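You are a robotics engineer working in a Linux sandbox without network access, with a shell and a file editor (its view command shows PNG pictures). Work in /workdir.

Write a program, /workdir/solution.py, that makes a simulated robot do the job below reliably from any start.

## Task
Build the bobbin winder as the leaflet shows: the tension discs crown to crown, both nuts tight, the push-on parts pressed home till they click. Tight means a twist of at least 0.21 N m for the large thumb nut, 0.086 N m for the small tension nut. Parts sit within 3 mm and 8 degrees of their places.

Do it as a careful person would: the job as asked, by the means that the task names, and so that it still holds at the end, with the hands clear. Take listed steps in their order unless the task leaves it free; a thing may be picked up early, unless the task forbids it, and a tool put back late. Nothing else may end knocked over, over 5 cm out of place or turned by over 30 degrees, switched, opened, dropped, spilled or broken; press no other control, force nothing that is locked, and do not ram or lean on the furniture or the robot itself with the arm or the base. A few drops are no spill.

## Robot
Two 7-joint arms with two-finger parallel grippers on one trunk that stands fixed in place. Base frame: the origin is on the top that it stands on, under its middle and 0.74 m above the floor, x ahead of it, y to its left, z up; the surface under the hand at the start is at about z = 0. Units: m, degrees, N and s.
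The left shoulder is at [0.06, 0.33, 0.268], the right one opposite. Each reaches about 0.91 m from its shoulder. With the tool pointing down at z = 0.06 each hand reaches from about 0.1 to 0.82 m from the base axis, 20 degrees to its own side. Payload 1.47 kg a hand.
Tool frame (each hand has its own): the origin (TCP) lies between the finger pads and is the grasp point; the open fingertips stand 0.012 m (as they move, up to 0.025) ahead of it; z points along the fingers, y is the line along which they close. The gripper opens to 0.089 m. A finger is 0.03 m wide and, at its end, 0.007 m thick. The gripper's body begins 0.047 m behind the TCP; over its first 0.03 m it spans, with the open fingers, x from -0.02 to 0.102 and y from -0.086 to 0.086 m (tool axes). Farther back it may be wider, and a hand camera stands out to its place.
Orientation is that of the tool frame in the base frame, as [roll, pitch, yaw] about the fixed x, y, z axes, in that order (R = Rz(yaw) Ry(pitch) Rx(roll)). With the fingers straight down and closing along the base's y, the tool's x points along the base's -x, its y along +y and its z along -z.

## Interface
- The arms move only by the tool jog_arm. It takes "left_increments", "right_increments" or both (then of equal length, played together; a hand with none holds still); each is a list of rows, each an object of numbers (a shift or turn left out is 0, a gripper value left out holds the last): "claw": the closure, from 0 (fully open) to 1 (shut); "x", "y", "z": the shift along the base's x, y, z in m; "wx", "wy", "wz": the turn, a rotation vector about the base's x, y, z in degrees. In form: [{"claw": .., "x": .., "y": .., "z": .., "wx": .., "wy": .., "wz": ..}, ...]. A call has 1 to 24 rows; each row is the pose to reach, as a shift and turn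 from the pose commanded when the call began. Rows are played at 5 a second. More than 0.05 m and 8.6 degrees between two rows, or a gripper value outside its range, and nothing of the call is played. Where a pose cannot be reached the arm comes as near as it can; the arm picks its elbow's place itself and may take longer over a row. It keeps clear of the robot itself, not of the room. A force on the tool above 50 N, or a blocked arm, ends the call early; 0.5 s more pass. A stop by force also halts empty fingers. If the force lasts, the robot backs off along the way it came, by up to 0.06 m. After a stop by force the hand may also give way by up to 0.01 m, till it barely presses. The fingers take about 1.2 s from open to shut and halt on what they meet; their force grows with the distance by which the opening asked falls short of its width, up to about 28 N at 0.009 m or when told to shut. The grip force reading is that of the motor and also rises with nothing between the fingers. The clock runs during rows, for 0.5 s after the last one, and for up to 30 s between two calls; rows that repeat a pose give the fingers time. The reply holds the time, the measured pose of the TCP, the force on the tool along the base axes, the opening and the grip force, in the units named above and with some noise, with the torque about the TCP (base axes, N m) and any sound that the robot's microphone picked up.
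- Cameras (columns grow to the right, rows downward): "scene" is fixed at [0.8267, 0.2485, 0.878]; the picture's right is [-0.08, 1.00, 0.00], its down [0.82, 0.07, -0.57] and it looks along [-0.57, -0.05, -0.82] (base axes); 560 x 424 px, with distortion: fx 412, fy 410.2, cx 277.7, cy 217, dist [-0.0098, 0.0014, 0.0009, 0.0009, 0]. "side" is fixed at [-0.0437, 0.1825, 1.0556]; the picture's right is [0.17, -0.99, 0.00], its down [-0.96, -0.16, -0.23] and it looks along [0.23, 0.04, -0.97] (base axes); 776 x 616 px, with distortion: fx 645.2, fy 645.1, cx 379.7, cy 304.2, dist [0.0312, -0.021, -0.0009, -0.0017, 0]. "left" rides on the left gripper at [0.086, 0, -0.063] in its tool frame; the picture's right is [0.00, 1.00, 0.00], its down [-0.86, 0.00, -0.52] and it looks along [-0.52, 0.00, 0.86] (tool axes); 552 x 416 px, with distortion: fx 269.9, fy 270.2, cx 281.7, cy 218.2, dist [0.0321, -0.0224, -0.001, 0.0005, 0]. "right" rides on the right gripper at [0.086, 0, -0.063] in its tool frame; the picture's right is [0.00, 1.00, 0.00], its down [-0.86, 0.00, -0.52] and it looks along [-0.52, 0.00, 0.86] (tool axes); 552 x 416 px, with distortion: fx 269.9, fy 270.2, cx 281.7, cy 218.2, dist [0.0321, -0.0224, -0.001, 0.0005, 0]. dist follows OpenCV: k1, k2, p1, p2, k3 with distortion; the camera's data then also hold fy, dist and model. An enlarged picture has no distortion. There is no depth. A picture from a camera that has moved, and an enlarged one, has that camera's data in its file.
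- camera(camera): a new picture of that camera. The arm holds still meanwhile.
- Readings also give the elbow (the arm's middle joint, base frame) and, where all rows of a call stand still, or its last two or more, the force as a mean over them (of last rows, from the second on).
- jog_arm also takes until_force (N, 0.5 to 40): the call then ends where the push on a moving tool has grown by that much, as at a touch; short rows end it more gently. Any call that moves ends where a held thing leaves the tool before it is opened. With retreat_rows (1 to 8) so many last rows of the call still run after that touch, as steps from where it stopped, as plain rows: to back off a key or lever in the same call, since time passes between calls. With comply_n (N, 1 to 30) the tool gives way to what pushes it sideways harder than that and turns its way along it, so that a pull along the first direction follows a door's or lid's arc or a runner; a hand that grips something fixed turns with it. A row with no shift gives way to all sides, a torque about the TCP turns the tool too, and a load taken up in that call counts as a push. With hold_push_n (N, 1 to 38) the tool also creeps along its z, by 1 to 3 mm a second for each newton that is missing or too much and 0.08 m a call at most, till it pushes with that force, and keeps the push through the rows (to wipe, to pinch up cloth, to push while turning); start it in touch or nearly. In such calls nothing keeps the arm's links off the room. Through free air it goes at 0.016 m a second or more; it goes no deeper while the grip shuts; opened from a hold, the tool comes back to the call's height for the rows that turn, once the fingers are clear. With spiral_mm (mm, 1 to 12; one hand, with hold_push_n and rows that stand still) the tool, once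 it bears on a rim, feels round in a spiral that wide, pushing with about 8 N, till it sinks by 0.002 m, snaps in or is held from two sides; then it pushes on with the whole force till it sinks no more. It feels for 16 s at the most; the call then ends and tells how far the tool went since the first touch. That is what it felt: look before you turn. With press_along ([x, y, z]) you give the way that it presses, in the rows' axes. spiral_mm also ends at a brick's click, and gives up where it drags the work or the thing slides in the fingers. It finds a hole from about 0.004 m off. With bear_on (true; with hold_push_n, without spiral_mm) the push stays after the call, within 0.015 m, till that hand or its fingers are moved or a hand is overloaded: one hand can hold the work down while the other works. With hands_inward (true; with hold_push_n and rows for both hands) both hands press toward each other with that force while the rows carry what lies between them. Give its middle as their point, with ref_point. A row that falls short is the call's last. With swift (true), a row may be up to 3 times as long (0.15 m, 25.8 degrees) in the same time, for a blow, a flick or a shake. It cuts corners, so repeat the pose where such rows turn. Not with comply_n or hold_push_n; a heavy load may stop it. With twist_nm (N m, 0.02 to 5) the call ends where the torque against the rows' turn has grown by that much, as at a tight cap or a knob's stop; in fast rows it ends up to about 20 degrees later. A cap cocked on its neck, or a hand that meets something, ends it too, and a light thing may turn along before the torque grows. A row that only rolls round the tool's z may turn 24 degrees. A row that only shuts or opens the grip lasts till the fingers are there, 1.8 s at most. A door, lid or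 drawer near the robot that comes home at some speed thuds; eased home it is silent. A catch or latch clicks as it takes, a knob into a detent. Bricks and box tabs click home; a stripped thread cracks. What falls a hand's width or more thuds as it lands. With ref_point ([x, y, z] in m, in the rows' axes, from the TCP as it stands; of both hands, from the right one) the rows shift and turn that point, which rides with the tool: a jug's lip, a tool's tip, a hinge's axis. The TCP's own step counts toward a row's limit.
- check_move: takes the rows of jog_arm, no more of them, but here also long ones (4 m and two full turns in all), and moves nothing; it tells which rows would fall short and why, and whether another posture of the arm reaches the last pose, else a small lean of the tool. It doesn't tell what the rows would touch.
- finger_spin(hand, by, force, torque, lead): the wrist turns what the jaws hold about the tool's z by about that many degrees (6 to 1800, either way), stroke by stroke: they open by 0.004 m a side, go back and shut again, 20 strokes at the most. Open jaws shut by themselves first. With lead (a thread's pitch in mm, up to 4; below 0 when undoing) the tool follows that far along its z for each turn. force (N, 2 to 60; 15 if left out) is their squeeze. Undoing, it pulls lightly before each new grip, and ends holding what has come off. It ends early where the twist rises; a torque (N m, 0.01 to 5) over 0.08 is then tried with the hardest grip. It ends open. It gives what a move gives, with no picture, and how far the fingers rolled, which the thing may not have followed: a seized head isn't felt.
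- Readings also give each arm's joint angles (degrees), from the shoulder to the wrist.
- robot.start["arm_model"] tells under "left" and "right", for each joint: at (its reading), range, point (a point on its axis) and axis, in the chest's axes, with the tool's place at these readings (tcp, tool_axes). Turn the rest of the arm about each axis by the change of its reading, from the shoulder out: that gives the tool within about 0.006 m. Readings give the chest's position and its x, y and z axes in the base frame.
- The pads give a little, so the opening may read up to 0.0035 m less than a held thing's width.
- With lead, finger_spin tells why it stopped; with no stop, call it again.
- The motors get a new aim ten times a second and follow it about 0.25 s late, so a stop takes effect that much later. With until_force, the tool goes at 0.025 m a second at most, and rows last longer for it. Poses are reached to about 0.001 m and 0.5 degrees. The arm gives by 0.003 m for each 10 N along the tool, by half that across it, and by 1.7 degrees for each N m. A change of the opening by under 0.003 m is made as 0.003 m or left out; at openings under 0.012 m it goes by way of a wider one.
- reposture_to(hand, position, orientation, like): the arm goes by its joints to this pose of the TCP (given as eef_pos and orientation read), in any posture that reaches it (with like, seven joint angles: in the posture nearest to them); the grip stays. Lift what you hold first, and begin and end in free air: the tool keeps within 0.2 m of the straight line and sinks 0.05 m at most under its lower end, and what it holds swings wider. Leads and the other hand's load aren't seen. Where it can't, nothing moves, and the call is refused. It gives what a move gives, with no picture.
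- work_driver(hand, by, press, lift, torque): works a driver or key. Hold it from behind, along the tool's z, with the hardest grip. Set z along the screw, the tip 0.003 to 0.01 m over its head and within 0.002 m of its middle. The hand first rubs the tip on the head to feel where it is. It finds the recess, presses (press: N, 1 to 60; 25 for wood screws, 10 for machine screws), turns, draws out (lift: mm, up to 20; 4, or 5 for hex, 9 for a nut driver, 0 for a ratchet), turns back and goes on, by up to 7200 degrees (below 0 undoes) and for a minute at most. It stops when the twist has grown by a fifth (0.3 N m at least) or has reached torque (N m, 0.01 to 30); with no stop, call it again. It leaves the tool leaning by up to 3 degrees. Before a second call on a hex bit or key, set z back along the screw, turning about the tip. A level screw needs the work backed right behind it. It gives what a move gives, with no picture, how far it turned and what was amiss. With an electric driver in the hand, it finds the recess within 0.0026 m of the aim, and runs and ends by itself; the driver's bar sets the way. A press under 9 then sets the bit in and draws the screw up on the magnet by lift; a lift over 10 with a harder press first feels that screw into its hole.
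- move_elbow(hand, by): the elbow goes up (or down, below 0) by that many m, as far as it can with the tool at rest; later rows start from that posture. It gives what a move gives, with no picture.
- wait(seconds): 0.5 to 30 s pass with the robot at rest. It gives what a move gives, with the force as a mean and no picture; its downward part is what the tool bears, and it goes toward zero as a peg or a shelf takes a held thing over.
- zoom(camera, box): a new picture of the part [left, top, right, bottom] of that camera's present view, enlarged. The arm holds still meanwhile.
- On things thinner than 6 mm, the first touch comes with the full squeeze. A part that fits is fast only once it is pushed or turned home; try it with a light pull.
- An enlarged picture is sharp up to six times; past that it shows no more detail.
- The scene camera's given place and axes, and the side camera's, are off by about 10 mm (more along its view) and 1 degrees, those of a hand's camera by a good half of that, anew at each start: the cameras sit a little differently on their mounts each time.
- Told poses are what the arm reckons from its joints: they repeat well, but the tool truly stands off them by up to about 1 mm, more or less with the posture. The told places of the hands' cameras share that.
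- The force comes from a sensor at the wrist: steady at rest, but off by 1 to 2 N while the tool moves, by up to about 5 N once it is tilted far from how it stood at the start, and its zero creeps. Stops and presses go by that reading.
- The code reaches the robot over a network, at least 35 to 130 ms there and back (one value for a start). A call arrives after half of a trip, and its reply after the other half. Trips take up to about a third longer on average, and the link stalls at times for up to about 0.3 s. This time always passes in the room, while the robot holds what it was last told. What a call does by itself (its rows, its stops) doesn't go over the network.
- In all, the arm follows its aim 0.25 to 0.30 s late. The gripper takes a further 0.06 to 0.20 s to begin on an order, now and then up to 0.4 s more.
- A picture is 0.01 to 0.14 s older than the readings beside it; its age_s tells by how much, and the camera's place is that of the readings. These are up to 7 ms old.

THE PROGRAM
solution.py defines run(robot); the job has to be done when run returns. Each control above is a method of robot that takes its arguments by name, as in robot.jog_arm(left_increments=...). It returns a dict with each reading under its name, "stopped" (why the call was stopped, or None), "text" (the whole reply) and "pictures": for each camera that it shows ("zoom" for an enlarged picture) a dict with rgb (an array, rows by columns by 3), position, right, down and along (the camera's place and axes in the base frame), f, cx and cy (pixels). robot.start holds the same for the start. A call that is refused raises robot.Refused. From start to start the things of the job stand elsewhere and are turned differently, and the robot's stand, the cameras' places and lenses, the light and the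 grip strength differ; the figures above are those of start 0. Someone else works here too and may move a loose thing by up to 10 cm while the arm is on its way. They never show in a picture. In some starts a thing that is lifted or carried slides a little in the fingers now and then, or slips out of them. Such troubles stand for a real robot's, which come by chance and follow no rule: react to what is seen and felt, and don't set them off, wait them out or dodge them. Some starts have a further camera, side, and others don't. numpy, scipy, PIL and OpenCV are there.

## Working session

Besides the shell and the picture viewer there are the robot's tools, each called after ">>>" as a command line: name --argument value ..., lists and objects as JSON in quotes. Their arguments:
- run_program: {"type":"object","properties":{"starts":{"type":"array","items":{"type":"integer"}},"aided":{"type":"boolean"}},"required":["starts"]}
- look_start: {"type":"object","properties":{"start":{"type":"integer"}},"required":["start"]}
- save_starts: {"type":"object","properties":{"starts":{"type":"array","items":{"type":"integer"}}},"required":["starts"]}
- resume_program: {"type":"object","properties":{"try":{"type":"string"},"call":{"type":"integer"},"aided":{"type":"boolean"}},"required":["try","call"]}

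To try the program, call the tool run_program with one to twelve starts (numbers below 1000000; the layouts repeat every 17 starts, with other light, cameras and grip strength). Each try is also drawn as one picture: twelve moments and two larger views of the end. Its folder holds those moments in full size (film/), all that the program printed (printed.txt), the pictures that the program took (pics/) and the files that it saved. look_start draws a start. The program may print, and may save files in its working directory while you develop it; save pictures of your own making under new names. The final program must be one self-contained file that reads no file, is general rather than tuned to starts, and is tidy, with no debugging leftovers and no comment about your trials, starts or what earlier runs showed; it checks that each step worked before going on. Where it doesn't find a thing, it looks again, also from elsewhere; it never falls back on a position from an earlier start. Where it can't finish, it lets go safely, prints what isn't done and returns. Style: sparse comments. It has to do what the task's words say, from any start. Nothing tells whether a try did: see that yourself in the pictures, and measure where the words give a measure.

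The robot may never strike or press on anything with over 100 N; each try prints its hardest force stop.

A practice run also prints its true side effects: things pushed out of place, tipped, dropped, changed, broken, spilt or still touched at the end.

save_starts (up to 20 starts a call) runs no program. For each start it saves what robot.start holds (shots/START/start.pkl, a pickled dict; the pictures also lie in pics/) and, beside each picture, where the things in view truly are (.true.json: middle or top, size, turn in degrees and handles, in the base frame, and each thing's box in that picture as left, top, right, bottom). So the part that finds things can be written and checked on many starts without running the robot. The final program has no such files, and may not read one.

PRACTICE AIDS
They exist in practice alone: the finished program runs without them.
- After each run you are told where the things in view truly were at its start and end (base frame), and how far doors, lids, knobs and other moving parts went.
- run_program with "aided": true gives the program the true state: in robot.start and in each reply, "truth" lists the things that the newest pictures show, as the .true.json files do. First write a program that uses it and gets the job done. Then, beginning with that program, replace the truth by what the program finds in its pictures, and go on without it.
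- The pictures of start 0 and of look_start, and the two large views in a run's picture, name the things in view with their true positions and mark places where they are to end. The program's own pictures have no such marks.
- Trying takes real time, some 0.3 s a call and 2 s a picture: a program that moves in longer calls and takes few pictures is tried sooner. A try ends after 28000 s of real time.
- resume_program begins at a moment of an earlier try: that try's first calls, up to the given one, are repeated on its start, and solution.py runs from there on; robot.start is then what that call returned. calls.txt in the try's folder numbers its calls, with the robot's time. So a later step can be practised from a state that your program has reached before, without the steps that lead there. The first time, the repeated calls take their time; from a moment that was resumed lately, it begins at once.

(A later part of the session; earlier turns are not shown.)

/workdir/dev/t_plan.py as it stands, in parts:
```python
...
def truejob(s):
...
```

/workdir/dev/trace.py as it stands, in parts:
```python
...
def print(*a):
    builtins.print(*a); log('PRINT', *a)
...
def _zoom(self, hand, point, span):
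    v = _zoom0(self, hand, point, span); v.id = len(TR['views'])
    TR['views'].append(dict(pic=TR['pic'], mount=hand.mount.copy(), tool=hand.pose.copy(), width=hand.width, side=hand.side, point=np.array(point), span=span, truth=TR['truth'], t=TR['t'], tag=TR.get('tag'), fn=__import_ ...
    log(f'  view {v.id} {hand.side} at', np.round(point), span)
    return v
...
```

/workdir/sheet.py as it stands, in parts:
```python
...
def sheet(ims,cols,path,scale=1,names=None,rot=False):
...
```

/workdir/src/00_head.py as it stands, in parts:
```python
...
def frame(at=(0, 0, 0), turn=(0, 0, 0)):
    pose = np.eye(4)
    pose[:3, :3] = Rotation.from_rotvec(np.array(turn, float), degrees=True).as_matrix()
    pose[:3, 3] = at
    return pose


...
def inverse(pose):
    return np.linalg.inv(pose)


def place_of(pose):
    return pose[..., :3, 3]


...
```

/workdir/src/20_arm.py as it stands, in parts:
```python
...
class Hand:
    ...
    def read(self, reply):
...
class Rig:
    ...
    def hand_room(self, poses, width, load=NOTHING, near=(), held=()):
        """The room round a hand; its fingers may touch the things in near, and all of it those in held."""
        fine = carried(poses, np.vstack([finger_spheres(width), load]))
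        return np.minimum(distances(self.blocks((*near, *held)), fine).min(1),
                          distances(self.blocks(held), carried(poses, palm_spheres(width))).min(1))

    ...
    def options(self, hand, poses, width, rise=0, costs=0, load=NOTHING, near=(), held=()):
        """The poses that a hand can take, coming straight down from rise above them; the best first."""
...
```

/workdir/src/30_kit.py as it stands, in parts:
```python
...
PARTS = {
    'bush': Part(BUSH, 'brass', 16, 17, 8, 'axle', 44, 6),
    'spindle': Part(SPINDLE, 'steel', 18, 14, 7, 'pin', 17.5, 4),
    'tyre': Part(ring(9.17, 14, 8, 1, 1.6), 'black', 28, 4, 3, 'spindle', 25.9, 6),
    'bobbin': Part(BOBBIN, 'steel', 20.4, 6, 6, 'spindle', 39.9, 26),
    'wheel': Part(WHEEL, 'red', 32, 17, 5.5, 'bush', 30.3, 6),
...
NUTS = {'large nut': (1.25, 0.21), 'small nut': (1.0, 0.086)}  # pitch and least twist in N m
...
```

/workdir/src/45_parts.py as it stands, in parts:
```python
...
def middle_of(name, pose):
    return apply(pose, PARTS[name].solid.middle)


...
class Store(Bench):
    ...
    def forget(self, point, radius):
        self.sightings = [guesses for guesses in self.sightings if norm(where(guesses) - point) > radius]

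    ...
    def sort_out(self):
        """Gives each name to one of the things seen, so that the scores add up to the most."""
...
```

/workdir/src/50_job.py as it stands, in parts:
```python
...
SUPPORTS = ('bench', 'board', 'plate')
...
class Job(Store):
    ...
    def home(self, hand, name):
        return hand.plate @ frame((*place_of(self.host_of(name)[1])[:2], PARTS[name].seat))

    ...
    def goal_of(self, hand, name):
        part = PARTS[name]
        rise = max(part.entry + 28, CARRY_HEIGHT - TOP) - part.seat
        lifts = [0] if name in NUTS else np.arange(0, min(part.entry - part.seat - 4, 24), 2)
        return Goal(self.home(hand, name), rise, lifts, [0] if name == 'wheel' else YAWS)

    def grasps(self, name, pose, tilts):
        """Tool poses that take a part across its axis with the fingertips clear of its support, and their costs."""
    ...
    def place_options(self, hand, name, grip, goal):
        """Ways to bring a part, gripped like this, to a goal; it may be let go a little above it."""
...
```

```bash
cd /workdir && cat src/50_job.py; for f in build.sh dev/trace.py dev/x_job.py dev/rv.py dev/t_plan.py dev/load.py sheet.py; do echo "#### $f"; cat $f; done
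```

```text
# ---------------------------------------------------------------- building

CARRY_HEIGHT = 68
SUPPORTS = ('bench', 'board', 'plate')
Goal = namedtuple('Goal', 'pose rise lifts spins')


def squared(pose):
    """The same axis and foot, with x in the upright plane through the axis."""
    axis = axis_of(pose)
    return frame(place_of(pose), heading(axis) * Z) @ frame(turn=angle_between(axis, Z) * Y)


def reversed_pose(name, pose):
    return pose @ frame(PARTS[name].solid.height * Z, 180 * X)


class Job(Store):
    """Puts the parts on, one after the other."""

    def host_of(self, name):
        """The body that a part goes onto, with its pose on the plate."""
        host = PARTS[name].host
        if host == 'crank pin':
            return bodies_of('wheel', self.built['wheel'])[1]
        return (FIXTURES[host], on_plate(np.eye(4), host)) if host in FIXTURES else (PARTS[host].solid, self.built[host])

    def home(self, hand, name):
        return hand.plate @ frame((*place_of(self.host_of(name)[1])[:2], PARTS[name].seat))

    def assembly(self, hand):
        fixtures = [(solid, on_plate(np.eye(4), site)) for site, solid in FIXTURES.items()]
        parts = [body for name, pose in self.built.items() for body in bodies_of(name, pose)]
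        return [(solid, hand.plate @ pose) for solid, pose in fixtures + parts]

    def goal_of(self, hand, name):
        part = PARTS[name]
        rise = max(part.entry + 28, CARRY_HEIGHT - TOP) - part.seat
        lifts = [0] if name in NUTS else np.arange(0, min(part.entry - part.seat - 4, 24), 2)
        return Goal(self.home(hand, name), rise, lifts, [0] if name == 'wheel' else YAWS)

    def grasps(self, name, pose, tilts):
        """Tool poses that take a part across its axis with the fingertips clear of its support, and their costs."""
        part, found = PARTS[name], []
        contact = apply(pose, part.height * Z)
        headroom = contact[2] - self.level_under(contact) - 0.8
        for yaw in YAWS:
            for tilt in tilts:
                tool = squared(pose) @ downward(yaw, tilt)
                lean, roll, down = -tool[2, :3]
                room = min(headroom - abs(roll) * (part.width / 2 + 7), part.depth + 12 * abs(lean))
                aside = np.clip(FINGER_HALF_WIDTH - room / (2 * abs(lean) + 1e-6), 0, 10)
                depth = min(part.depth, (room - (FINGER_HALF_WIDTH - aside) * abs(lean)) / max(down, 0.1))
                if down > 0.45 and abs(roll) < 0.4 and depth > min(2.5, headroom - 0.3):
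                    at = contact - tool[:3, :3] @ (np.sign(lean) * aside, 0, tip_reach(part.width) - depth)
                    found.append((moved(tool, at - place_of(tool)), abs(tilt) / 25 + 2 * lean ** 2 + 12 * abs(roll) + 4 / depth))
        return found

    def place_options(self, hand, name, grip, goal):
        """Ways to bring a part, gripped like this, to a goal; it may be let go a little above it."""
        options = []
        for lift in goal.lifts:
            poses = [moved(goal.pose @ frame(turn=spin * Z) @ inverse(grip), lift * Z) for spin in goal.spins]
            options += self.options(hand, poses, PARTS[name].width + 7, goal.rise - lift, 0.3 * lift, held=(name, 'unseen'))
            if options and min(option.cost for option in options) < 0.3 * lift + 2.5:
                break
        return sorted(options, key=lambda option: option.cost)

    def plan(self, name, pose, goal_for, hands=None):
        """Ways to pick a part from which it can be brought to its goal, the best first, and the part's pose for each."""
        part, plans, onward = PARTS[name], [], {}
        poses = [pose, reversed_pose(name, pose)] if name in REVERSIBLE else [pose]
        rise = max(CARRY_HEIGHT, part.solid.height * abs(pose[2, 2]) + 25 - part.height + part.depth)
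        for tilts in ([0], [0, 15, -15, 30, -30, 45, -45, 55, -55, 63, -63, 70, -70]):
            if name in NUTS and len(tilts) > 1 and len(goal_for(self.hands[0]).lifts) == 1 < len(plans):
                break
            for hand, pose in ((hand, pose) for hand in hands or self.ready_hands() for pose in poses):
                grasps = self.grasps(name, pose, tilts)
                picks = self.options(hand, [tool for tool, _ in grasps], part.width + 11, rise, [cost for _, cost in grasps],
                                     near=(name, *SUPPORTS), held=('unseen',)) if grasps else []
                for pick in picks[:60]:
                    grip = inverse(pick.pose) @ pose
                    key = (hand.side, *np.round(np.r_[place_of(grip), 20 * grip[:3, 0 if name == 'wheel' else 2]]))
                    if key not in onward:
                        onward[key] = self.place_options(hand, name, grip, goal_for(hand))[:1]
                    plans += [(pick._replace(cost=pick.cost + place.cost + 0.5 * (hand is not self.busy)), pose)
                              for place in onward[key]]
            if plans and min(pick.cost for pick, _ in plans) < 11:
                break
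        return sorted(plans, key=lambda plan: plan[0].cost)

    def descend(self, hand, target, step, force, **manner):
        """Moves straight to a target unless something is touched on the way; tells whether it was."""
        return bool(self.jog(hand, target, step=step, until_force=force, **manner)['stopped'])

    def pick(self, name, goal_for):
        """Takes a loose part; returns the hand, or None if no grasp leads to the goal."""
        part = PARTS[name]
        for _ in range(4):
            plans = self.plan(name, self.loose[name].pose, goal_for)
            option = self.reach([pick for pick, _ in plans])
            if option is None:
                return None
            hand, planned = option.hand, next(pose for pick, pose in plans if pick is option)
            self.set_jaws(hand, part.width + 11)
            if not self.inspect(hand, name):
                raise Trouble(f'the {name} is not where it was')
            pose = self.loose[name].pose
            pose = reversed_pose(name, pose) if name in REVERSIBLE and axis_of(pose) @ axis_of(planned) < 0 else pose
            before, after = (apply(each, part.height * Z) for each in (planned, pose))
            swing = frame(turn=np.degrees(np.cross(axis_of(planned), axis_of(pose))))
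            twist = norm(turn_between(planned, pose)) if name == 'wheel' else angle_between(axis_of(planned), axis_of(pose))
            if norm(after - before) < 3 and abs(after - before)[2] < 1 and twist < 4:
                self.grasp(hand, name, pose, frame(after) @ swing @ frame(-before) @ option.pose, option.hover)
                return hand
        raise Trouble(f'the {name} could not be measured')

    def grasp(self, hand, name, pose, target, hover):
        part = PARTS[name]
        top = max(apply(pose, skin_of(part.solid)[:, :3])[:, 2])
        clear = max(top + 5 - apply(target, finger_spheres(part.width)[:, :3])[:, 2].min(), 8)
        self.jog(hand, moved(target, clear * Z))
        touched = self.descend(hand, self.corrected(hand, moved(target, 3 * Z)), 4, 4)
        touched = touched or self.descend(hand, self.corrected(hand, target), 1, 3)
        if touched:
            self.jog(hand, moved(hand.aim, 0.5 * Z))
        if hand.pose[2, 3] < target[2, 3] + 2.5:
            self.jog(hand, hand.aim, 0, dwell=2)
        if not part.width - 4 < hand.width < part.width + 2:
            self.set_jaws(hand, part.width + 11)
            self.jog(hand, hover)
            raise Trouble(f'the fingers missed the {name}')
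        grip = inverse(hand.pose) @ pose
        contact = apply(grip, part.height * Z)
        square = frame(turn=np.degrees(np.cross(axis_of(grip), unit(axis_of(grip) * [1, 0, 1]))))
        self.take(hand, name, frame(contact * [1, 0, 1]) @ square @ frame(-contact) @ grip)
        self.forget(middle_of(name, pose), 5)
        self.sort_out()
        self.jog(hand, moved(hand.aim, 6 * Z), step=3)
        self.jog(hand, moved(hand.aim, (hover[2, 3] - hand.aim[2, 3]) * Z))

    def take(self, hand, name, grip):
        hand.held, hand.held_width, hand.grip = name, hand.width, grip
        hand.load = carried(grip[None], skin_of(PARTS[name].solid))[0]

    def let_go(self, hand, hover):
        width = hand.width
        hand.empty()
        self.set_jaws(hand, width + 9)
        self.jog(hand, moved(hand.aim, (hover[2, 3] - hand.aim[2, 3]) * Z))

    def measure_grip(self, hand):
        """Sees how the part sits between the fingers."""
        name, solid = hand.held, PARTS[hand.held].solid
        view = self.zoom(hand, middle_of(name, hand.pose @ hand.grip), 16 + 2 * max(solid.radius, solid.height / 2))

        def bodies(x):
            return [(view, *body) for body in bodies_of(name, view.tool @ swung(name, hand.grip, x))]

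        x = fit(bodies, np.zeros(6), [1.5, 0.5, 0.15, 0.7, 3, 2], [2, 1.2, 0.7, 0.4, 0.3])
        free = fit(bodies, x, [1.5, 0.5, 3, 0.7, 3, 2], [0.7, 0.4, 0.3])
        log('GRIP', name, x, free, view.support(*bodies(x)[0][1:]), view.support(*bodies(free)[0][1:]))
        self.take(hand, name, swung(name, hand.grip, x))

    def measure_home(self, hand, name):
        """Sees where the part in the hand has to go."""
        home, (solid, on) = self.home(hand, name), self.host_of(name)
        host = hand.plate @ on
        view = self.zoom(hand, apply(home, (PARTS[name].entry - PARTS[name].seat - 6 * (solid is not HOLE)) * Z), 34)
        others = [body for body in self.assembly(hand) if not np.allclose(body[1], host)]
        others += bodies_of(name, view.tool @ hand.grip)
        x = fit(lambda x: [(view, solid, moved(host, (*x, 0)))], [0, 0], [1.5, 1.5], [2, 1.2, 0.7, 0.4, 0.3], others)
        share, length = view.support(solid, moved(host, (*x, 0)), others)
        log('HOME', name, x, share, length)
        return moved(home, (*x, 0)) if share > 0.35 and length > 12 else home

    def foot_height(self, hand):
        return apply(inverse(hand.plate) @ hand.pose @ hand.grip, (0, 0, 0))[2]

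    def tool_for(self, hand, pose):
        """The tool's pose that brings the held part to a pose with the least turn."""
        now = hand.aim @ hand.grip
        if hand.held != 'wheel':
            pose = frame(place_of(pose), np.degrees(np.cross(axis_of(now), axis_of(pose)))) @ moved(now, -place_of(now))
        return pose @ inverse(hand.grip)

    def thread_on(self, hand, name):
        """Brings the held part onto the tip of its host; returns the tool's pose with the part home."""
        part = PARTS[name]
        self.measure_grip(hand)
        target = self.tool_for(hand, self.measure_home(hand, name))
        above = part.entry - part.seat
        self.jog(hand, moved(target, (above + 3) * Z), dwell=1)
        log('ERR', place_of(hand.pose - hand.aim))
        target = self.corrected(hand, target)
        self.descend(hand, moved(target, (above - 4) * Z), 1, 6)
        log('ENTRY', name, self.foot_height(hand) - part.entry, place_of(hand.pose - hand.aim))
        if self.foot_height(hand) > part.entry - 2.5 and name not in NUTS:
            self.jog(hand, hand.aim, dwell=2, hold_push_n=10, spiral_mm=3, press_along=[0, 0, -1])
            log('SPIRAL', name, self.foot_height(hand) - part.entry)
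            if self.foot_height(hand) > part.entry - 2:
                raise Trouble(f'the {name} would not go on')
            target = moved(target, place_of(hand.pose - target) * [1, 1, 0])
        return target

    def put_on(self, hand, name):
        part = PARTS[name]
        option = self.reach(self.place_options(hand, name, hand.grip, self.goal_of(hand, name)))
        if option is None:
            raise Trouble(f'the {name} cannot be brought to its place')
        lift = (option.pose @ hand.grip)[2, 3] - self.home(hand, name)[2, 3]
        target, clicks = self.thread_on(hand, name), self.clicks
        if name in NUTS:
            self.screw_down(hand, name)
        else:
            if self.foot_height(hand) > part.seat + lift + 5:
                self.descend(hand, moved(target, (lift + 3) * Z), 4, 8)
            self.descend(hand, moved(target, (lift - 1.5 * (lift < 1)) * Z), 1, 6)
            log('SEAT', name, lift, self.foot_height(hand) - part.seat)
            if lift < 1 and (name in PUSH_ON or self.foot_height(hand) > part.seat + 1) and self.clicks == clicks:
                self.descend(hand, moved(target, -14 * Z), 1, 38)
                log('PUSH', name, self.foot_height(hand) - part.seat, self.clicks - clicks)
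        self.built[name] = inverse(hand.plate) @ self.home(hand, name)
        self.let_go(hand, option.hover)
        self.sort_out()
        if name in PUSH_ON and self.clicks == clicks:
            self.press(name)
        self.check_seat(self.busy, name)

    def screw_down(self, hand, name):
        pitch, twist = NUTS[name]
        held, grip = hand.held, hand.grip
        hand.held = None
        for _ in range(4):
            reply = self.call('finger_spin', hand=hand.side, by=1800, force=15, torque=1.3 * twist, lead=pitch)
            hand.aim = hand.pose
            log('SPIN', self.foot_height(hand), reply['text'])
            if reply['stopped']:
                break

    def press(self, name):
        """Presses a part home from above with the fingertips."""
        part, width = PARTS[name], PUSH_ON.get(name, 0)
        options = []
        for hand in self.ready_hands():
            top = apply(self.home(hand, name), (part.solid.height + tip_reach(width)) * Z)
            options += self.options(hand, [moved(downward(yaw), top) for yaw in YAWS], width, 45, hand is not self.busy,
                                    near=(name, part.host), held=('unseen',))
        option = self.reach(sorted(options, key=lambda option: option.cost))
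        if option is None:
            raise Trouble(f'the {name} cannot be pressed')
        hand, clicks = option.hand, self.clicks
        self.set_jaws(hand, width)
        self.jog(hand, moved(option.pose, (min(part.entry - part.seat, 18) + 2) * Z))
        self.descend(hand, self.corrected(hand, moved(option.pose, -2 * Z)), 2, 4)
        log('TOUCH', name, hand.pose[2, 3] - option.pose[2, 3])
        self.descend(hand, moved(hand.aim, -(14 + hand.pose[2, 3] - option.pose[2, 3]) * Z), 1, 38)
        log('PRESS', name, hand.pose[2, 3] - option.pose[2, 3], self.clicks - clicks)
        self.jog(hand, option.hover, part.width + 11)

    def check_seat(self, hand, name):
        part, home = PARTS[name], self.home(hand, name)
        view = self.zoom(hand, middle_of(name, home), 22 + 2.2 * max(part.solid.radius, part.solid.height / 2))
        others = [(solid, pose) for solid, pose in self.assembly(hand) if solid is not part.solid]
        height = max(np.arange(-3, part.entry - part.seat + 2, 0.7),
                     key=lambda z: np.prod(view.support(part.solid, moved(home, z * Z), others, 0.6)))
        x = fit(lambda x: [(view, part.solid, swung(name, home, x))], [0, 0, height, 0, 0, 0], [0.3, 0.3, 1, 2, 2, 1], [1, 0.6, 0.4], others)
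        log('CHECK', name, x, view.support(part.solid, swung(name, home, x), others))
        if name == 'wheel':
            self.built[name] = inverse(hand.plate) @ self.turned_to_pin(view, home)
            log('WHEEL', heading(self.built[name][:3, 0]))

    def build(self, name):
        if not self.sure_of(name):
            self.search([name], place_of(self.plate))
        if name not in self.loose:
            raise Trouble(f'the {name} was not found')
        hand = self.pick(name, lambda hand: self.goal_of(hand, name))
        if hand is None:
            raise Trouble(f'the {name} is out of reach')
        self.put_on(hand, name)
#### build.sh
#!/bin/bash
# build.sh [extra dev files...]
cd /workdir; cat src/[0-9]*.py "$@" > solution.py; python3 -m py_compile solution.py && wc -l solution.py; rm -rf __pycache__
#### dev/trace.py


# ======== development trace (not part of the final program)
import pickle, time, os
np.set_printoptions(precision=2, suppress=True, linewidth=200)
TR = dict(n=0, views=[], t=0, truth={})
import builtins
def log(*a):
    if 'f' not in TR: TR['f'] = open('log.txt', 'w')
    builtins.print(*a, file=TR['f'], flush=True)
def print(*a):
    builtins.print(*a); log('PRINT', *a)
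def _short(v):
    if isinstance(v, list) and v and isinstance(v[0], dict):
        return f"{len(v)}r:" + ' '.join(f"{k}={x * (1000 if k in 'xyz' else 1):.2f}" for k, x in v[-1].items() if abs(x) > 1e-5 or k == 'claw')
    if isinstance(v, list): return str(np.round(v, 3).tolist())
    return str(v)
def _call(self, control, **a):
    try:
        r = _call0(self, control, **a)
    except self.robot.Refused as e:
        log('  REFUSED', control, {k: _short(v) for k, v in a.items()}, e); raise
    TR['t'] = r.get('t', TR['t']); TR['last'] = r
    if 'truth' in r: TR['truth'] = r['truth']
    side = a.get('hand') or a.get('camera') or ('left' if 'left_increments' in a else 'right')
    h = self.hands[side == 'right']
    if control in ('zoom', 'camera'):
        TR['pic'] = r['pictures'].get('zoom') or r['pictures'][side]
    else:
        extra = ''
        if control == 'wait': h = TR.get('hand', h)
        TR['hand'] = h
        if control == 'reposture_to': extra = 'dq %s' % np.abs(np.degrees(h.joints) - a['like']).max().round(); a = dict(hand=side, like=[round(x) for x in a['like']])
        lines = [l for l in r['text'].split('\n') if not l.startswith(('left_', 'right_', 'chest', 't:', 'truth', 'left joints', 'right joints', 'stopped in row'))]
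        log(f"  [{TR['t']:.1f}] {control}", ' '.join(f'{k}:{_short(v)}' for k, v in a.items()), '->', place_of(h.pose).round(1), f'w{h.width:.1f}', 'F', h.force.round(1), extra, (r['stopped'] or '')[:90], '|', ' / '.join(lines)[:400])
    return r
_call0 = Rig.call; Rig.call = _call
def _zoom(self, hand, point, span):
    v = _zoom0(self, hand, point, span); v.id = len(TR['views'])
    TR['views'].append(dict(pic=TR['pic'], mount=hand.mount.copy(), tool=hand.pose.copy(), width=hand.width, side=hand.side, point=np.array(point), span=span, truth=TR['truth'], t=TR['t'], tag=TR.get('tag'), fn=__import__('sys')._getframe(1).f_code.co_name, grip=hand.grip, held=hand.held, built=dict(getattr(self, 'built', {})), loose={n: g.pose for n, g in getattr(self, 'loose', {}).items()}))
    log(f'  view {v.id} {hand.side} at', np.round(point), span)
    return v
_zoom0 = Rig.zoom; Rig.zoom = _zoom
def dump(job):
    st = {k: v for k, v in vars(job).items() if k in ('plate', 'room', 'board', 'leaflet', 'built', 'start_shape')}
    st['things'] = {k: [tuple(b) for b in v] for k, v in job.things.items()}
    st['hands'] = {h.side: (h.mount, h.plate) for h in job.hands}
    pickle.dump(dict(views=TR['views'], state=st, start=job.robot.start, extra=TR.get('extra')), open('out.pkl', 'wb'))
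#### dev/x_job.py


def run(robot):
    job = Job(robot)
    try:
        TR['tag'] = 'survey'
        job.survey()
        log('LOOSE', {n: round(g.score) for n, g in job.loose.items()})
        for name in PARTS:
            TR['tag'] = name; log('=====', name, time.process_time())
            try:
                job.build(name)
            except Trouble as e:
                print('TROUBLE', name, e)
                for h in job.hands:
                    if h.held: job.let_go(h, moved(h.aim, 60 * Z))
                if name in ('bush', 'spindle', 'wheel', 'spool pin'): break
    finally:
        dump(job)
#### dev/rv.py
from load import *
import glob
class Dummy:
    class Refused(Exception): pass
def loadrun(r):
    d=sorted(glob.glob(f'/workdir/runs/{int(r):03d}_*'))[0]
    o=pickle.load(open(d+'/out.pkl','rb')); o['dir']=d
    return o
def mkview(o,i,final=True):
    e=o['views'][i]
    return View(e['pic'],o['state']['hands'][e['side']][0] if final else e['mount'],e['tool'],e['width'])
def mkjob(o,cls=None):
    r=Dummy(); r.start=o['start']; j=(cls or Bench)(r)
    for k,v in o['state'].items():
        if k=='things': j.things={n:[Block(*b) for b in bl] for n,bl in v.items()}
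        elif k=='hands':
            for h in j.hands: h.mount,h.plate=v[h.side]
        else: setattr(j,k,v)
    return j
def loadrun2(r,s):
    d=f'/workdir/runs/{int(r):03d}_start{s}'; o=pickle.load(open(d+'/out.pkl','rb')); o['dir']=d; return o
SURVEY={s:(9 if s in (0,2,4,8) else 7 if s==3 else 10) for s in range(17)}
NAMES={'axle bush':'bush','drive wheel':'wheel','flat washer':'washer','bobbin spindle':'spindle','steel bobbin':'bobbin','tension disc':'disc','tension spring':'spring','felt pad':'felt','mint thread spool':'spool','large thumb nut':'large nut','crank knob':'knob','rubber tyre':'tyre','small tension nut':'small nut','guide post':'guide post','spool pin':'spool pin','spool stopper':'stopper'}
def tname(t):
    n=NAMES.get(t['name'],t['name'])
    return n if n!='disc' else 'lower disc' if t['tilt']<90 else 'upper disc'
def truths(o,upto=None):
    T={}
    for e in o['views'][:upto]:
        for t in e['truth']: T[tname(t)]=t
    return T
#### dev/t_plan.py
from rv import *
import sys
def log(*a): print(*a)
import load; load.log=log
def truejob(s):
    o=pickle.load(open(f'/workdir/dev/data/{s}.pkl','rb')); o['start']=shot(s); o['state'].pop('loose',0); j=mkjob(o,Job)
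    for h in j.hands:
        if h.plate is None: h.plate=j.plate
    for n,f,i,rec in []: pass
    for s2,i,rec in REC:
        if s2==s and rec: j.note({r[0]:Guess(r[1],r[2],r[5]) for r in rec})
    for n,t in truths(o).items():
        if n not in j.loose and t['tilt']==0: j.note({n:Guess(50,1,frame((*(1000*np.array(t['centre'][:2])),0)))})
    for g in j.sightings:
        for n in g:
            p=g[n].pose
            if p[2,2]>0.99:
                lv=min((0,4,12,20),key=lambda z:abs(z-p[2,3])); g[n]=g[n]._replace(pose=frame((*p[:2,3],lv)))
    j.sort_out()
    j.things['unseen'] = [box(frame(), (-900, -900, 0), (900, 900, 56))]
    return j
REC=pickle.load(open('/workdir/dev/rec0.pkl','rb'))+pickle.load(open('/workdir/dev/rec1.pkl','rb'))
if __name__=='__main__':
  for s in map(int,sys.argv[1:]):
    j=truejob(s); out=[]; t0=time.process_time()
    for n in PARTS:
        pl=j.plan(n,j.loose[n].pose,lambda h:j.goal_of(h,n))
        if pl:
            p,pose=pl[0]; grip=inverse(p.pose)@pose; q=j.place_options(p.hand,n,grip,j.goal_of(p.hand,n))[0]; j.busy=p.hand
            lift=(q.pose@grip)[2,3]-j.home(p.hand,n)[2,3]; a,b=np.degrees(np.arcsin(-p.pose[2,0])),np.degrees(np.arcsin(-q.pose[2,0]))
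            out.append(f'{n[:7]}:{p.hand.side[0]}{p.cost:.0f}'+(f'/t{a:.0f},{b:.0f}' if abs(a)+abs(b)>1 else '')+(f'/+{lift:.0f}' if lift>.5 else ''))
        else: out.append(f'{n[:7]}:NONE')
        j.forget(middle_of(n,j.loose[n].pose),5); j.built[n]=inverse(j.plate)@j.home(j.hands[0],n); j.sort_out()
    print(s,' '.join(out),round(time.process_time()-t0),flush=True)
#### dev/load.py
import glob,sys,pickle,json,time,os
sys.path.insert(0,'/workdir')
from sheet import sheet
exec(compile(''.join(open(f).read() for f in sorted(glob.glob('/workdir/src/[0-9]*.py'))),'solution.py','exec'))
np.set_printoptions(precision=2,suppress=True,linewidth=160)
def shot(i): return pickle.load(open(f'/workdir/shots/{i}/start.pkl','rb'))
def truth(i):
    out=[]
    for f in sorted(glob.glob(f'/workdir/shots/{i}/pics/*.true.json')):
        for t in json.load(open(f))['things']:
            if not any(o['name']==t['name'] and o['centre']==t['centre'] for o in out): out.append(t)
    return out
def draw(view,bodies,im=None,col=(0,255,0)):
    im=view.rgb.astype(np.uint8).copy() if im is None else im
    for s,p in bodies:
        for u in view.outline(s,p,[(a,b) for a,b in bodies if b is not p])[1]:
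            cv2.circle(im,(int(u[0]*16),int(u[1]*16)),8,col,-1,cv2.LINE_AA,4)
    return im
#### sheet.py
import sys,pickle,cv2,numpy as np
def sheet(ims,cols,path,scale=1,names=None,rot=False):
    h=max(i.shape[0] for i in ims); w=max(i.shape[1] for i in ims)
    rows=(len(ims)+cols-1)//cols
    S=np.zeros((rows*h,cols*w,3),np.uint8)
    for k,i in enumerate(ims):
        i=i[::-1,::-1] if rot else i
        i=np.ascontiguousarray(i[:,:,::-1])
        if names: cv2.putText(i,str(names[k]),(5,18),0,0.6,(0,255,255),1)
        S[k//cols*h:k//cols*h+i.shape[0],k%cols*w:k%cols*w+i.shape[1]]=i
    if scale!=1: S=cv2.resize(S,None,fx=scale,fy=scale,interpolation=cv2.INTER_AREA if scale<1 else cv2.INTER_CUBIC)
    cv2.imwrite(path,S)
```

View /workdir/start0/pics/000_side.png

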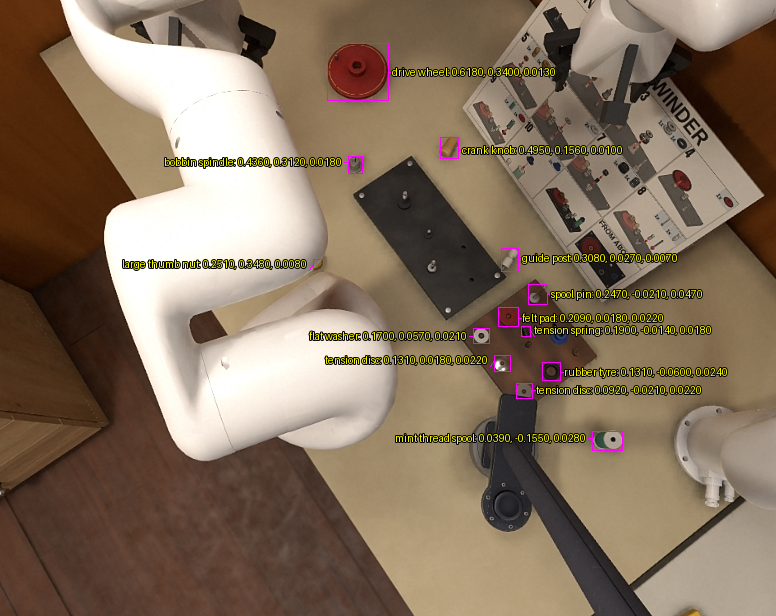

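```bash
cd /workdir && ls v pics runs | head -120; cat shots/0/pics/000_side.true.json | head -c 2500
```

```text
pics:

runs:
002_start8
003_start3
004_start3
005_start3
006_start3
007_start3
008_start3
009_start0
009_start2
009_start4
009_start8
010_start1
010_start10
010_start11
010_start12
010_start13
010_start14
010_start15
010_start16
010_start5
010_start6
010_start7
010_start9

v:
a.png
b.png
scene0.png
scene1.png
scene2.png
{"time_s": 0.0, "things": [{"name": "axle bush", "centre": [0.32, 0.433, 0.012], "size": [0.016, 0.015, 0.024], "yaw": 97.0, "tilt": 0, "foot_top_z": [0.0, 0.024]}, {"name": "drive wheel", "centre": [0.618, 0.34, 0.013], "size": [0.11, 0.11, 0.026], "yaw": 71.0, "tilt": 0, "foot_top_z": [0.0, 0.026], "box": [327, 43, 388, 100]}, {"name": "flat washer", "centre": [0.17, 0.057, 0.021], "size": [0.025, 0.024, 0.002], "yaw": -135.0, "tilt": 0, "foot_top_z": [0.02, 0.023], "box": [473, 328, 489, 343]}, {"name": "bobbin spindle", "centre": [0.436, 0.312, 0.018], "size": [0.025, 0.024, 0.036], "yaw": 147.0, "tilt": 0, "foot_top_z": [0.0, 0.036], "box": [348, 156, 362, 173]}, {"name": "steel bobbin", "centre": [0.408, 0.418, 0.006], "size": [0.02, 0.019, 0.012], "yaw": -159.0, "tilt": 0, "foot_top_z": [0.0, 0.012]}, {"name": "tension disc", "centre": [0.131, 0.018, 0.022], "size": [0.026, 0.025, 0.004], "yaw": -135.0, "tilt": 0, "foot_top_z": [0.02, 0.024], "box": [494, 355, 510, 371]}, {"name": "tension disc", "centre": [0.092, -0.021, 0.022], "size": [0.026, 0.025, 0.004], "yaw": -135.0, "tilt": 180, "foot_top_z": [0.02, 0.024], "box": [516, 383, 532, 398]}, {"name": "tension spring", "centre": [0.19, -0.014, 0.018], "size": [0.013, 0.013, 0.014], "yaw": -65.0, "tilt": 90, "foot_top_z": [0.01, 0.026], "box": [521, 326, 530, 336]}, {"name": "felt pad",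 "centre": [0.209, 0.018, 0.022], "size": [0.032, 0.03, 0.004], "yaw": -135.0, "tilt": 0, "foot_top_z": [0.02, 0.024], "box": [498, 307, 518, 326]}, {"name": "mint thread spool", "centre": [0.039, -0.155, 0.028], "size": [0.027, 0.027, 0.056], "yaw": 16.0, "tilt": 0, "foot_top_z": [0.0, 0.056], "box": [592, 431, 622, 450]}, {"name": "large thumb nut", "centre": [0.251, 0.348, 0.008], "size": [0.028, 0.027, 0.015], "yaw": -65.0, "tilt": 0, "foot_top_z": [0.0, 0.015], "box": [313, 259, 323, 271]}, {"name": "crank knob", "centre": [0.495, 0.156, 0.01], "size": [0.021, 0.021, 0.034], "yaw": -21.0, "tilt": 86, "foot_top_z": [-0.001, 0.022], "box": [440, 137, 458, 158]}, {"name": "rubber tyre", "centre": [0.131, -0.06, 0.024], "size": [0.028, 0.028, 0.008], "yaw": -135.0, "tilt": 0, "foot_top_z": [0.02, 0.028], "box": [542, 362, 560, 380]}, {"name": "small tension nut", "centre": [0.507, 0.491, 0.006], "size": [0.021, 0.02, 0.012], "yaw": 167.0, "tilt": 0, "foot_top_z": [0.0, 0.012]}, {"name": "guide post", "centre": [0.308, 0.027, 0.007], "size": [0.014, 0.014, 0.042], "yaw": -25.0, "tilt": 90, "foot_top_z": [0.0, 0.014]
```

```bash
cd /workdir && ls runs/002_start8 runs/002_start8/pics runs/003_start3 runs/003_start3/pics | head -80; tail -c 1500 shots/0/pics/000_side.true.json
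```

```text
runs/002_start8:
calls.txt
film
film.png
pics
printed.txt
solution.py

runs/002_start8/pics:
000_left.json
000_left.png
000_right.json
000_right.png
000_scene.json
000_scene.png
000_side.json
000_side.png
003_scene.json
003_scene.png
004_zoom.json
004_zoom.png
005_zoom.json
005_zoom.png
006_zoom.json
006_zoom.png
007_zoom.json
007_zoom.png
008_zoom.json
008_zoom.png

runs/003_start3:
calls.txt
film
film.png
out.pkl
pics
printed.txt
solution.py

runs/003_start3/pics:
000_left.json
000_left.png
000_right.json
000_right.png
000_scene.json
000_scene.png
000_side.json
000_side.png
003_left.json
003_left.png
004_zoom.json
004_zoom.png
005_zoom.json
005_zoom.png
006_zoom.json
006_zoom.png
007_zoom.json
007_zoom.png
008_zoom.json
008_zoom.png
009_zoom.json
009_zoom.png
010_zoom.json
010_zoom.png
011_zoom.json
011_zoom.png
012_zoom.json
012_zoom.png
015_left.json
015_left.png
016_zoom.json
016_zoom.png
018_zoom.json
018_zoom.png
020_zoom.json
020_zoom.png
022_zoom.json
022_zoom.png
025_zoom.json
025_zoom.png
e": [0.19, -0.014, 0.018], "size": [0.013, 0.013, 0.014], "yaw": -65.0, "tilt": 90, "foot_top_z": [0.01, 0.026], "box": [521, 326, 530, 336]}, {"name": "felt pad", "centre": [0.209, 0.018, 0.022], "size": [0.032, 0.03, 0.004], "yaw": -135.0, "tilt": 0, "foot_top_z": [0.02, 0.024], "box": [498, 307, 518, 326]}, {"name": "mint thread spool", "centre": [0.039, -0.155, 0.028], "size": [0.027, 0.027, 0.056], "yaw": 16.0, "tilt": 0, "foot_top_z": [0.0, 0.056], "box": [592, 431, 622, 450]}, {"name": "large thumb nut", "centre": [0.251, 0.348, 0.008], "size": [0.028, 0.027, 0.015], "yaw": -65.0, "tilt": 0, "foot_top_z": [0.0, 0.015], "box": [313, 259, 323, 271]}, {"name": "crank knob", "centre": [0.495, 0.156, 0.01], "size": [0.021, 0.021, 0.034], "yaw": -21.0, "tilt": 86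, "foot_top_z": [-0.001, 0.022], "box": [440, 137, 458, 158]}, {"name": "rubber tyre", "centre": [0.131, -0.06, 0.024], "size": [0.028, 0.028, 0.008], "yaw": -135.0, "tilt": 0, "foot_top_z": [0.02, 0.028], "box": [542, 362, 560, 380]}, {"name": "small tension nut", "centre": [0.507, 0.491, 0.006], "size": [0.021, 0.02, 0.012], "yaw": 167.0, "tilt": 0, "foot_top_z": [0.0, 0.012]}, {"name": "guide post", "centre": [0.308, 0.027, 0.007], "size": [0.014, 0.014, 0.042], "yaw": -25.0, "tilt": 90, "foot_top_z": [0.0, 0.014], "box": [501, 248, 518, 271]}, {"name": "spool pin", "centre": [0.247, -0.021, 0.047], "size": [0.018, 0.018, 0.086], "yaw": -135.0, "tilt": 0, "foot_top_z": [0.004, 0.09], "box": [528, 284, 547, 304]}]}
```

```bash
cd /workdir && python3 -c "
import cv2,numpy as np
from sheet import sheet
ims=[cv2.imread(f'runs/002_start8/pics/00{i}_zoom.png')[:,:,::-1] for i in (4,5,6,7,8)]
print([i.shape for i in ims])
sheet(ims,3,'v/a.png')
"
```

```text
[(420, 560, 3), (420, 560, 3), (420, 560, 3), (420, 560, 3), (420, 560, 3)]
```

View /workdir/v/a.png

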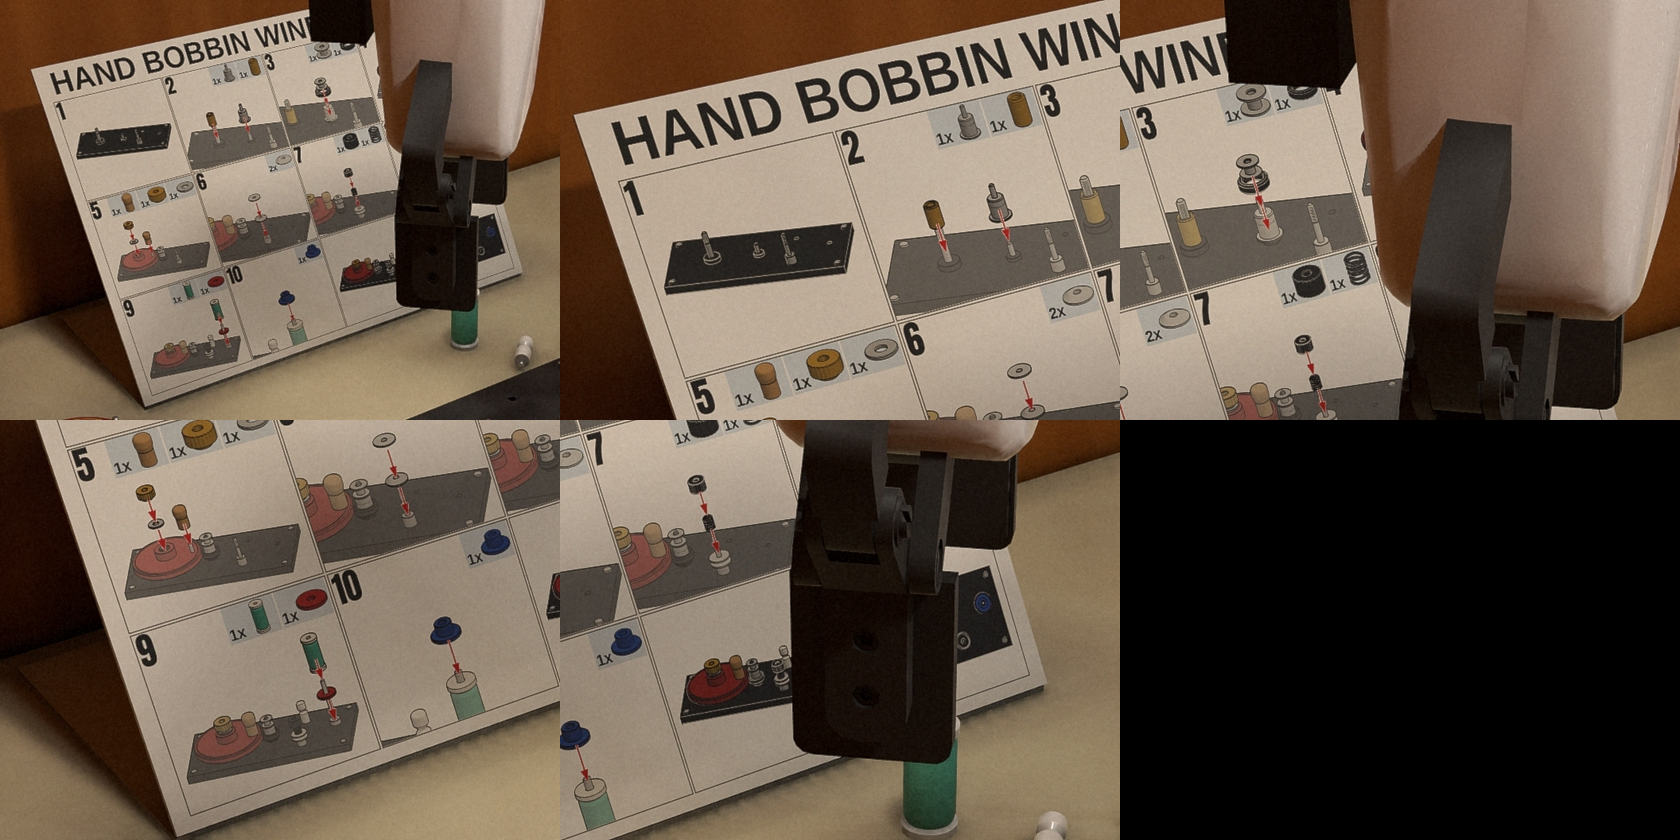

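```bash
cd /workdir/dev && cat > t_plan2.py <<'EOF'
from t_plan import *
s=int(sys.argv[1]); name=sys.argv[2]
j=truejob(s)
for n in PARTS:
    if n==name: break
    j.forget(middle_of(n,j.loose[n].pose),5); j.built[n]=inverse(j.plate)@j.home(j.hands[0],n); j.sort_out()
pose=j.loose[name].pose; part=PARTS[name]
print(pose, j.loose[name].score)
rise=68
for hand in j.hands:
  for tilt in [0, 15, -15, 30, -30, 45, -45, 55, -55, 63, -63, 70, -70]:
    g=j.grasps(name,pose,[tilt])
    if not g: continue
    P=np.array([t for t,_ in g])
    room=j.hand_room(P,part.width+11,near=(name,*SUPPORTS),held=('unseen',))
    picks=j.options(hand,P,part.width+11,rise,[c for _,c in g],near=(name,*SUPPORTS),held=('unseen',))
    print(hand.side,tilt,len(g),'room',room.round(1)[:8],len(picks))
    seen=set()
    for p in picks:
        grip=inverse(p.pose)@pose; key=tuple(np.round(np.r_[place_of(grip),20*grip[:3,2]]))
        if key in seen: continue
        seen.add(key)
        goal=j.goal_of(hand,name)
        Q=np.array([goal.pose@frame(turn=sp*Z)@inverse(grip) for sp in goal.spins])
        print('   ',key,round(p.cost,1),'place room',j.hand_room(Q,part.width+7,held=(name,'unseen')).round(0),[round(o.cost,1) for o in j.place_options(hand,name,grip,goal)[:2]])
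EOF
python3 t_plan2.py 3 'guide post'; python3 t_plan2.py 4 washer | head -40
```

```text
[[ -0.    -0.28   0.96 438.68]
 [ -0.     0.96   0.28 -46.24]
 [ -1.     0.    -0.     7.05]
 [  0.     0.     0.     1.  ]] 80.818409474814
left 30 1 room [-50.1] 0
left -30 1 room [-50.1] 0
left 45 1 room [-30.2] 0
left -45 1 room [-30.2] 0
left 55 1 room [-11.] 0
left -55 1 room [-24.4] 0
left 63 1 room [3.6] 3
    (np.float64(23.0), np.float64(0.0), np.float64(38.0), np.float64(-18.0), np.float64(0.0), np.float64(-9.0)) 7.9 place room [-35. -35. -35. -35. -35. -35. -35. -35. -35. -35. -35. -35. -35. -35. -35. -35. -35. -35. -35. -35. -35. -35. -35. -35.] []
left -63 1 room [-23.3] 0
left 70 1 room [14.7] 3
    (np.float64(27.0), np.float64(0.0), np.float64(34.0), np.float64(-19.0), np.float64(0.0), np.float64(-7.0)) 5.5 place room [-48. -48. -48. -48. -48. -48. -48. -48. -48. -48. -48. -48. -48. -48. -48. -48. -48. -48. -48. -48. -48. -48. -48. -48.] []
left -70 1 room [-22.1] 0
right 30 1 room [-50.1] 0
right -30 1 room [-50.1] 0
right 45 1 room [-30.2] 0
right -45 1 room [-30.2] 0
right 55 1 room [-11.] 0
right -55 1 room [-24.4] 0
right 63 1 room [3.6] 2
    (np.float64(23.0), np.float64(0.0), np.float64(38.0), np.float64(-18.0), np.float64(0.0), np.float64(-9.0)) 7.8 place room [-35. -35. -35. -35. -35. -35. -35. -35. -35. -35. -35. -35. -35. -35. -35. -35. -35. -35. -35. -35. -35. -35. -35. -35.] []
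right -63 1 room [-23.3] 0
right 70 1 room [14.7] 2
    (np.float64(27.0), np.float64(0.0), np.float64(34.0), np.float64(-19.0), np.float64(0.0), np.float64(-7.0)) 5.5 place room [-48. -48. -48. -48. -48. -48. -48. -48. -48. -48. -48. -48. -48. -48. -48. -48. -48. -48. -48. -48. -48. -48. -48. -48.] []
right -70 1 room [-22.1] 0
[[  1.     0.     0.    80.02]
 [  0.     1.     0.   -37.07]
 [  0.     0.     1.    12.  ]
 [  0.     0.     0.     1.  ]] 63.22820654756207
left 0 24 room [-16.  -24.  -31.5 -33.  -27.4 -20.  -11.9  -9.5] 0
right 0 24 room [-16.  -24.  -31.5 -33.  -27.4 -20.  -11.9  -9.5] 0
```

```bash
cd /workdir && python3 - <<'EOF'
s=open('src/50_job.py').read()
s=s.replace("""        for tilts in ([0], [0, 15, -15, 30, -30, 45, -45, 55, -55, 63, -63, 70, -70]):
            if name in NUTS and len(tilts) > 1 and len(goal_for(self.hands[0]).lifts) == 1 < len(plans):
                break
""","""        for tilts in ([0], [0, 15, -15, 30, -30, 45, -45, 55, -55, 63, -63, 70, -70])[:1 if name in NUTS else 2]:
""")
open('src/50_job.py','w').write(s)
EOF
./build.sh dev/trace.py dev/x_job.py
```

```text
1636 solution.py
```

>>> run_program --starts '[3,7]' --aided true

```text
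start 3: the program ran to its end; ended at 938 s after 496 calls; force stops 0; side effects: none; picture: runs/011_start3/film.png
truly, at the start (base frame, m): axle bush middle [0.417, 0.122, 0.012], turned 162.0 degrees; drive wheel middle [0.417, 0.393, 0.013], turned -12.0 degrees; flat washer middle [0.28, 0.01, 0.021], turned -90.0 degrees; bobbin spindle middle [0.445, 0.254, 0.018], turned 60.0 degrees; steel bobbin middle [0.501, 0.179, 0.006], turned -55.0 degrees; tension disc middle [0.28, -0.045, 0.022], turned -90.0 degrees; tension disc middle [0.28, -0.1, 0.022], turned -90.0 degrees; tension spring middle [0.324, -0.058, 0.019], turned -79.0 degrees; felt pad middle [0.335, 0.01, 0.022], turned -90.0 degrees; mint thread spool middle [0.489, 0.089, 0.028], turned 119.0 degrees; large thumb nut middle [0.281, 0.552, 0.008], turned -81.0 degrees; crank knob middle [0.174, 0.341, 0.01], turned -138.0 degrees; rubber tyre middle [0.335, -0.1, 0.024], turned -90.0 degrees; small tension nut middle [0.322, 0.416, 0.006], turned -7.0 degrees; guide post middle [0.459, -0.041, 0.007], turned 17.0 degrees; spool pin middle [0.39, 0.01, 0.047], turned -90.0 degrees
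truly, at the end (base frame, m): axle bush middle [0.315, 0.27, 0.03], turned -58.0 degrees; drive wheel middle [0.315, 0.27, 0.035], turned -31.0 degrees; flat washer middle [0.28, 0.01, 0.021], turned -90.0 degrees; bobbin spindle middle [0.315, 0.201, 0.034], turned 24.0 degrees; steel bobbin middle [0.398, 0.18, 0.01], turned 149.0 degrees; tension disc middle [0.283, 0.148, 0.026], turned -91.0 degrees; tension disc middle [0.283, 0.148, 0.03], turned -92.0 degrees; tension spring middle [0.283, 0.148, 0.039], turned -35.0 degrees; felt pad middle [0.305, 0.078, 0.014], turned -48.0 degrees; mint thread spool middle [0.282, 0.113, 0.026], turned -74.0 degrees; large thumb nut middle [0.315, 0.27, 0.052], turned -25.0 degrees; crank knob middle [0.156, 0.281, 0.01], turned 142.0 degrees; rubber tyre middle [0.315, 0.201, 0.022], turned -94.0 degrees; small tension nut middle [0.283, 0.148, 0.052], turned 101.0 degrees; guide post middle [0.459, -0.041, 0.007], turned 17.0 degrees; spool pin middle [0.333, 0.096, 0.048], turned -101.0 degrees
TROUBLE bobbin the bobbin slipped out of the fingers
TROUBLE washer the washer is out of reach
TROUBLE knob the fingers missed the knob
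TROUBLE guide post the guide post is out of reach
TROUBLE felt the felt would not go on
TROUBLE spool the spool would not go on
TROUBLE stopper the stopper would not go on

start 7: the program ran to its end; ended at 1031 s after 565 calls; force stops 0; side effects: none; picture: runs/011_start7/film.png
truly, at the start (base frame, m): axle bush middle [0.403, 0.252, 0.012], turned -151.0 degrees; drive wheel middle [0.463, 0.122, 0.013], turned -131.0 degrees; flat washer middle [0.099, -0.014, 0.021], turned -135.0 degrees; bobbin spindle middle [0.529, 0.236, 0.018], turned -18.0 degrees; steel bobbin middle [0.253, 0.343, 0.006], turned 60.0 degrees; tension disc middle [0.06, -0.053, 0.022], turned -135.0 degrees; tension disc middle [0.021, -0.092, 0.022], turned -135.0 degrees; tension spring middle [0.104, -0.115, 0.019], turned -135.0 degrees; felt pad middle [0.138, -0.053, 0.022], turned -135.0 degrees; mint thread spool middle [0.36, 0.02, 0.028], turned -54.0 degrees; large thumb nut middle [0.173, 0.192, 0.008], turned -120.0 degrees; crank knob middle [0.32, 0.408, 0.01], turned -179.0 degrees; rubber tyre middle [0.06, -0.131, 0.024], turned -135.0 degrees; small tension nut middle [0.249, 0.28, 0.006], turned 141.0 degrees; guide post middle [0.017, 0.124, 0.007], turned -21.0 degrees; spool pin middle [0.177, -0.092, 0.047], turned -135.0 degrees
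truly, at the end (base frame, m): axle bush middle [0.308, 0.145, 0.03], turned 125.0 degrees; drive wheel middle [0.308, 0.145, 0.032], turned 157.0 degrees; flat washer middle [0.099, -0.014, 0.021], turned -135.0 degrees; bobbin spindle middle [0.259, 0.096, 0.034], turned -17.0 degrees; steel bobbin middle [0.259, 0.095, 0.044], turned 38.0 degrees; tension disc middle [0.06, -0.053, 0.022], turned -135.0 degrees; tension disc middle [0.021, -0.092, 0.022], turned -135.0 degrees; tension spring middle [0.198, 0.081, 0.031], turned -136.0 degrees; felt pad middle [0.172, -0.036, 0.009], turned -96.0 degrees; mint thread spool middle [0.033, 0.244, 0.014], turned -100.0 degrees; large thumb nut middle [0.308, 0.145, 0.052], turned -154.0 degrees; crank knob middle [0.282, 0.109, 0.044], turned 47.0 degrees; rubber tyre middle [0.259, 0.096, 0.022], turned -60.0 degrees; small tension nut middle [0.199, 0.081, 0.052], turned 138.0 degrees; guide post middle [0.246, 0.034, 0.025], turned 139.0 degrees; spool pin middle [0.197, 0.013, 0.048], turned -106.0 degrees
TROUBLE washer the washer is out of reach
TROUBLE lower disc the lower disc is not where it was
TROUBLE upper disc the upper disc is not where it was
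TROUBLE felt the felt would not go on
TROUBLE spool the spool would not go on
TROUBLE stopper the stopper would not go on
```

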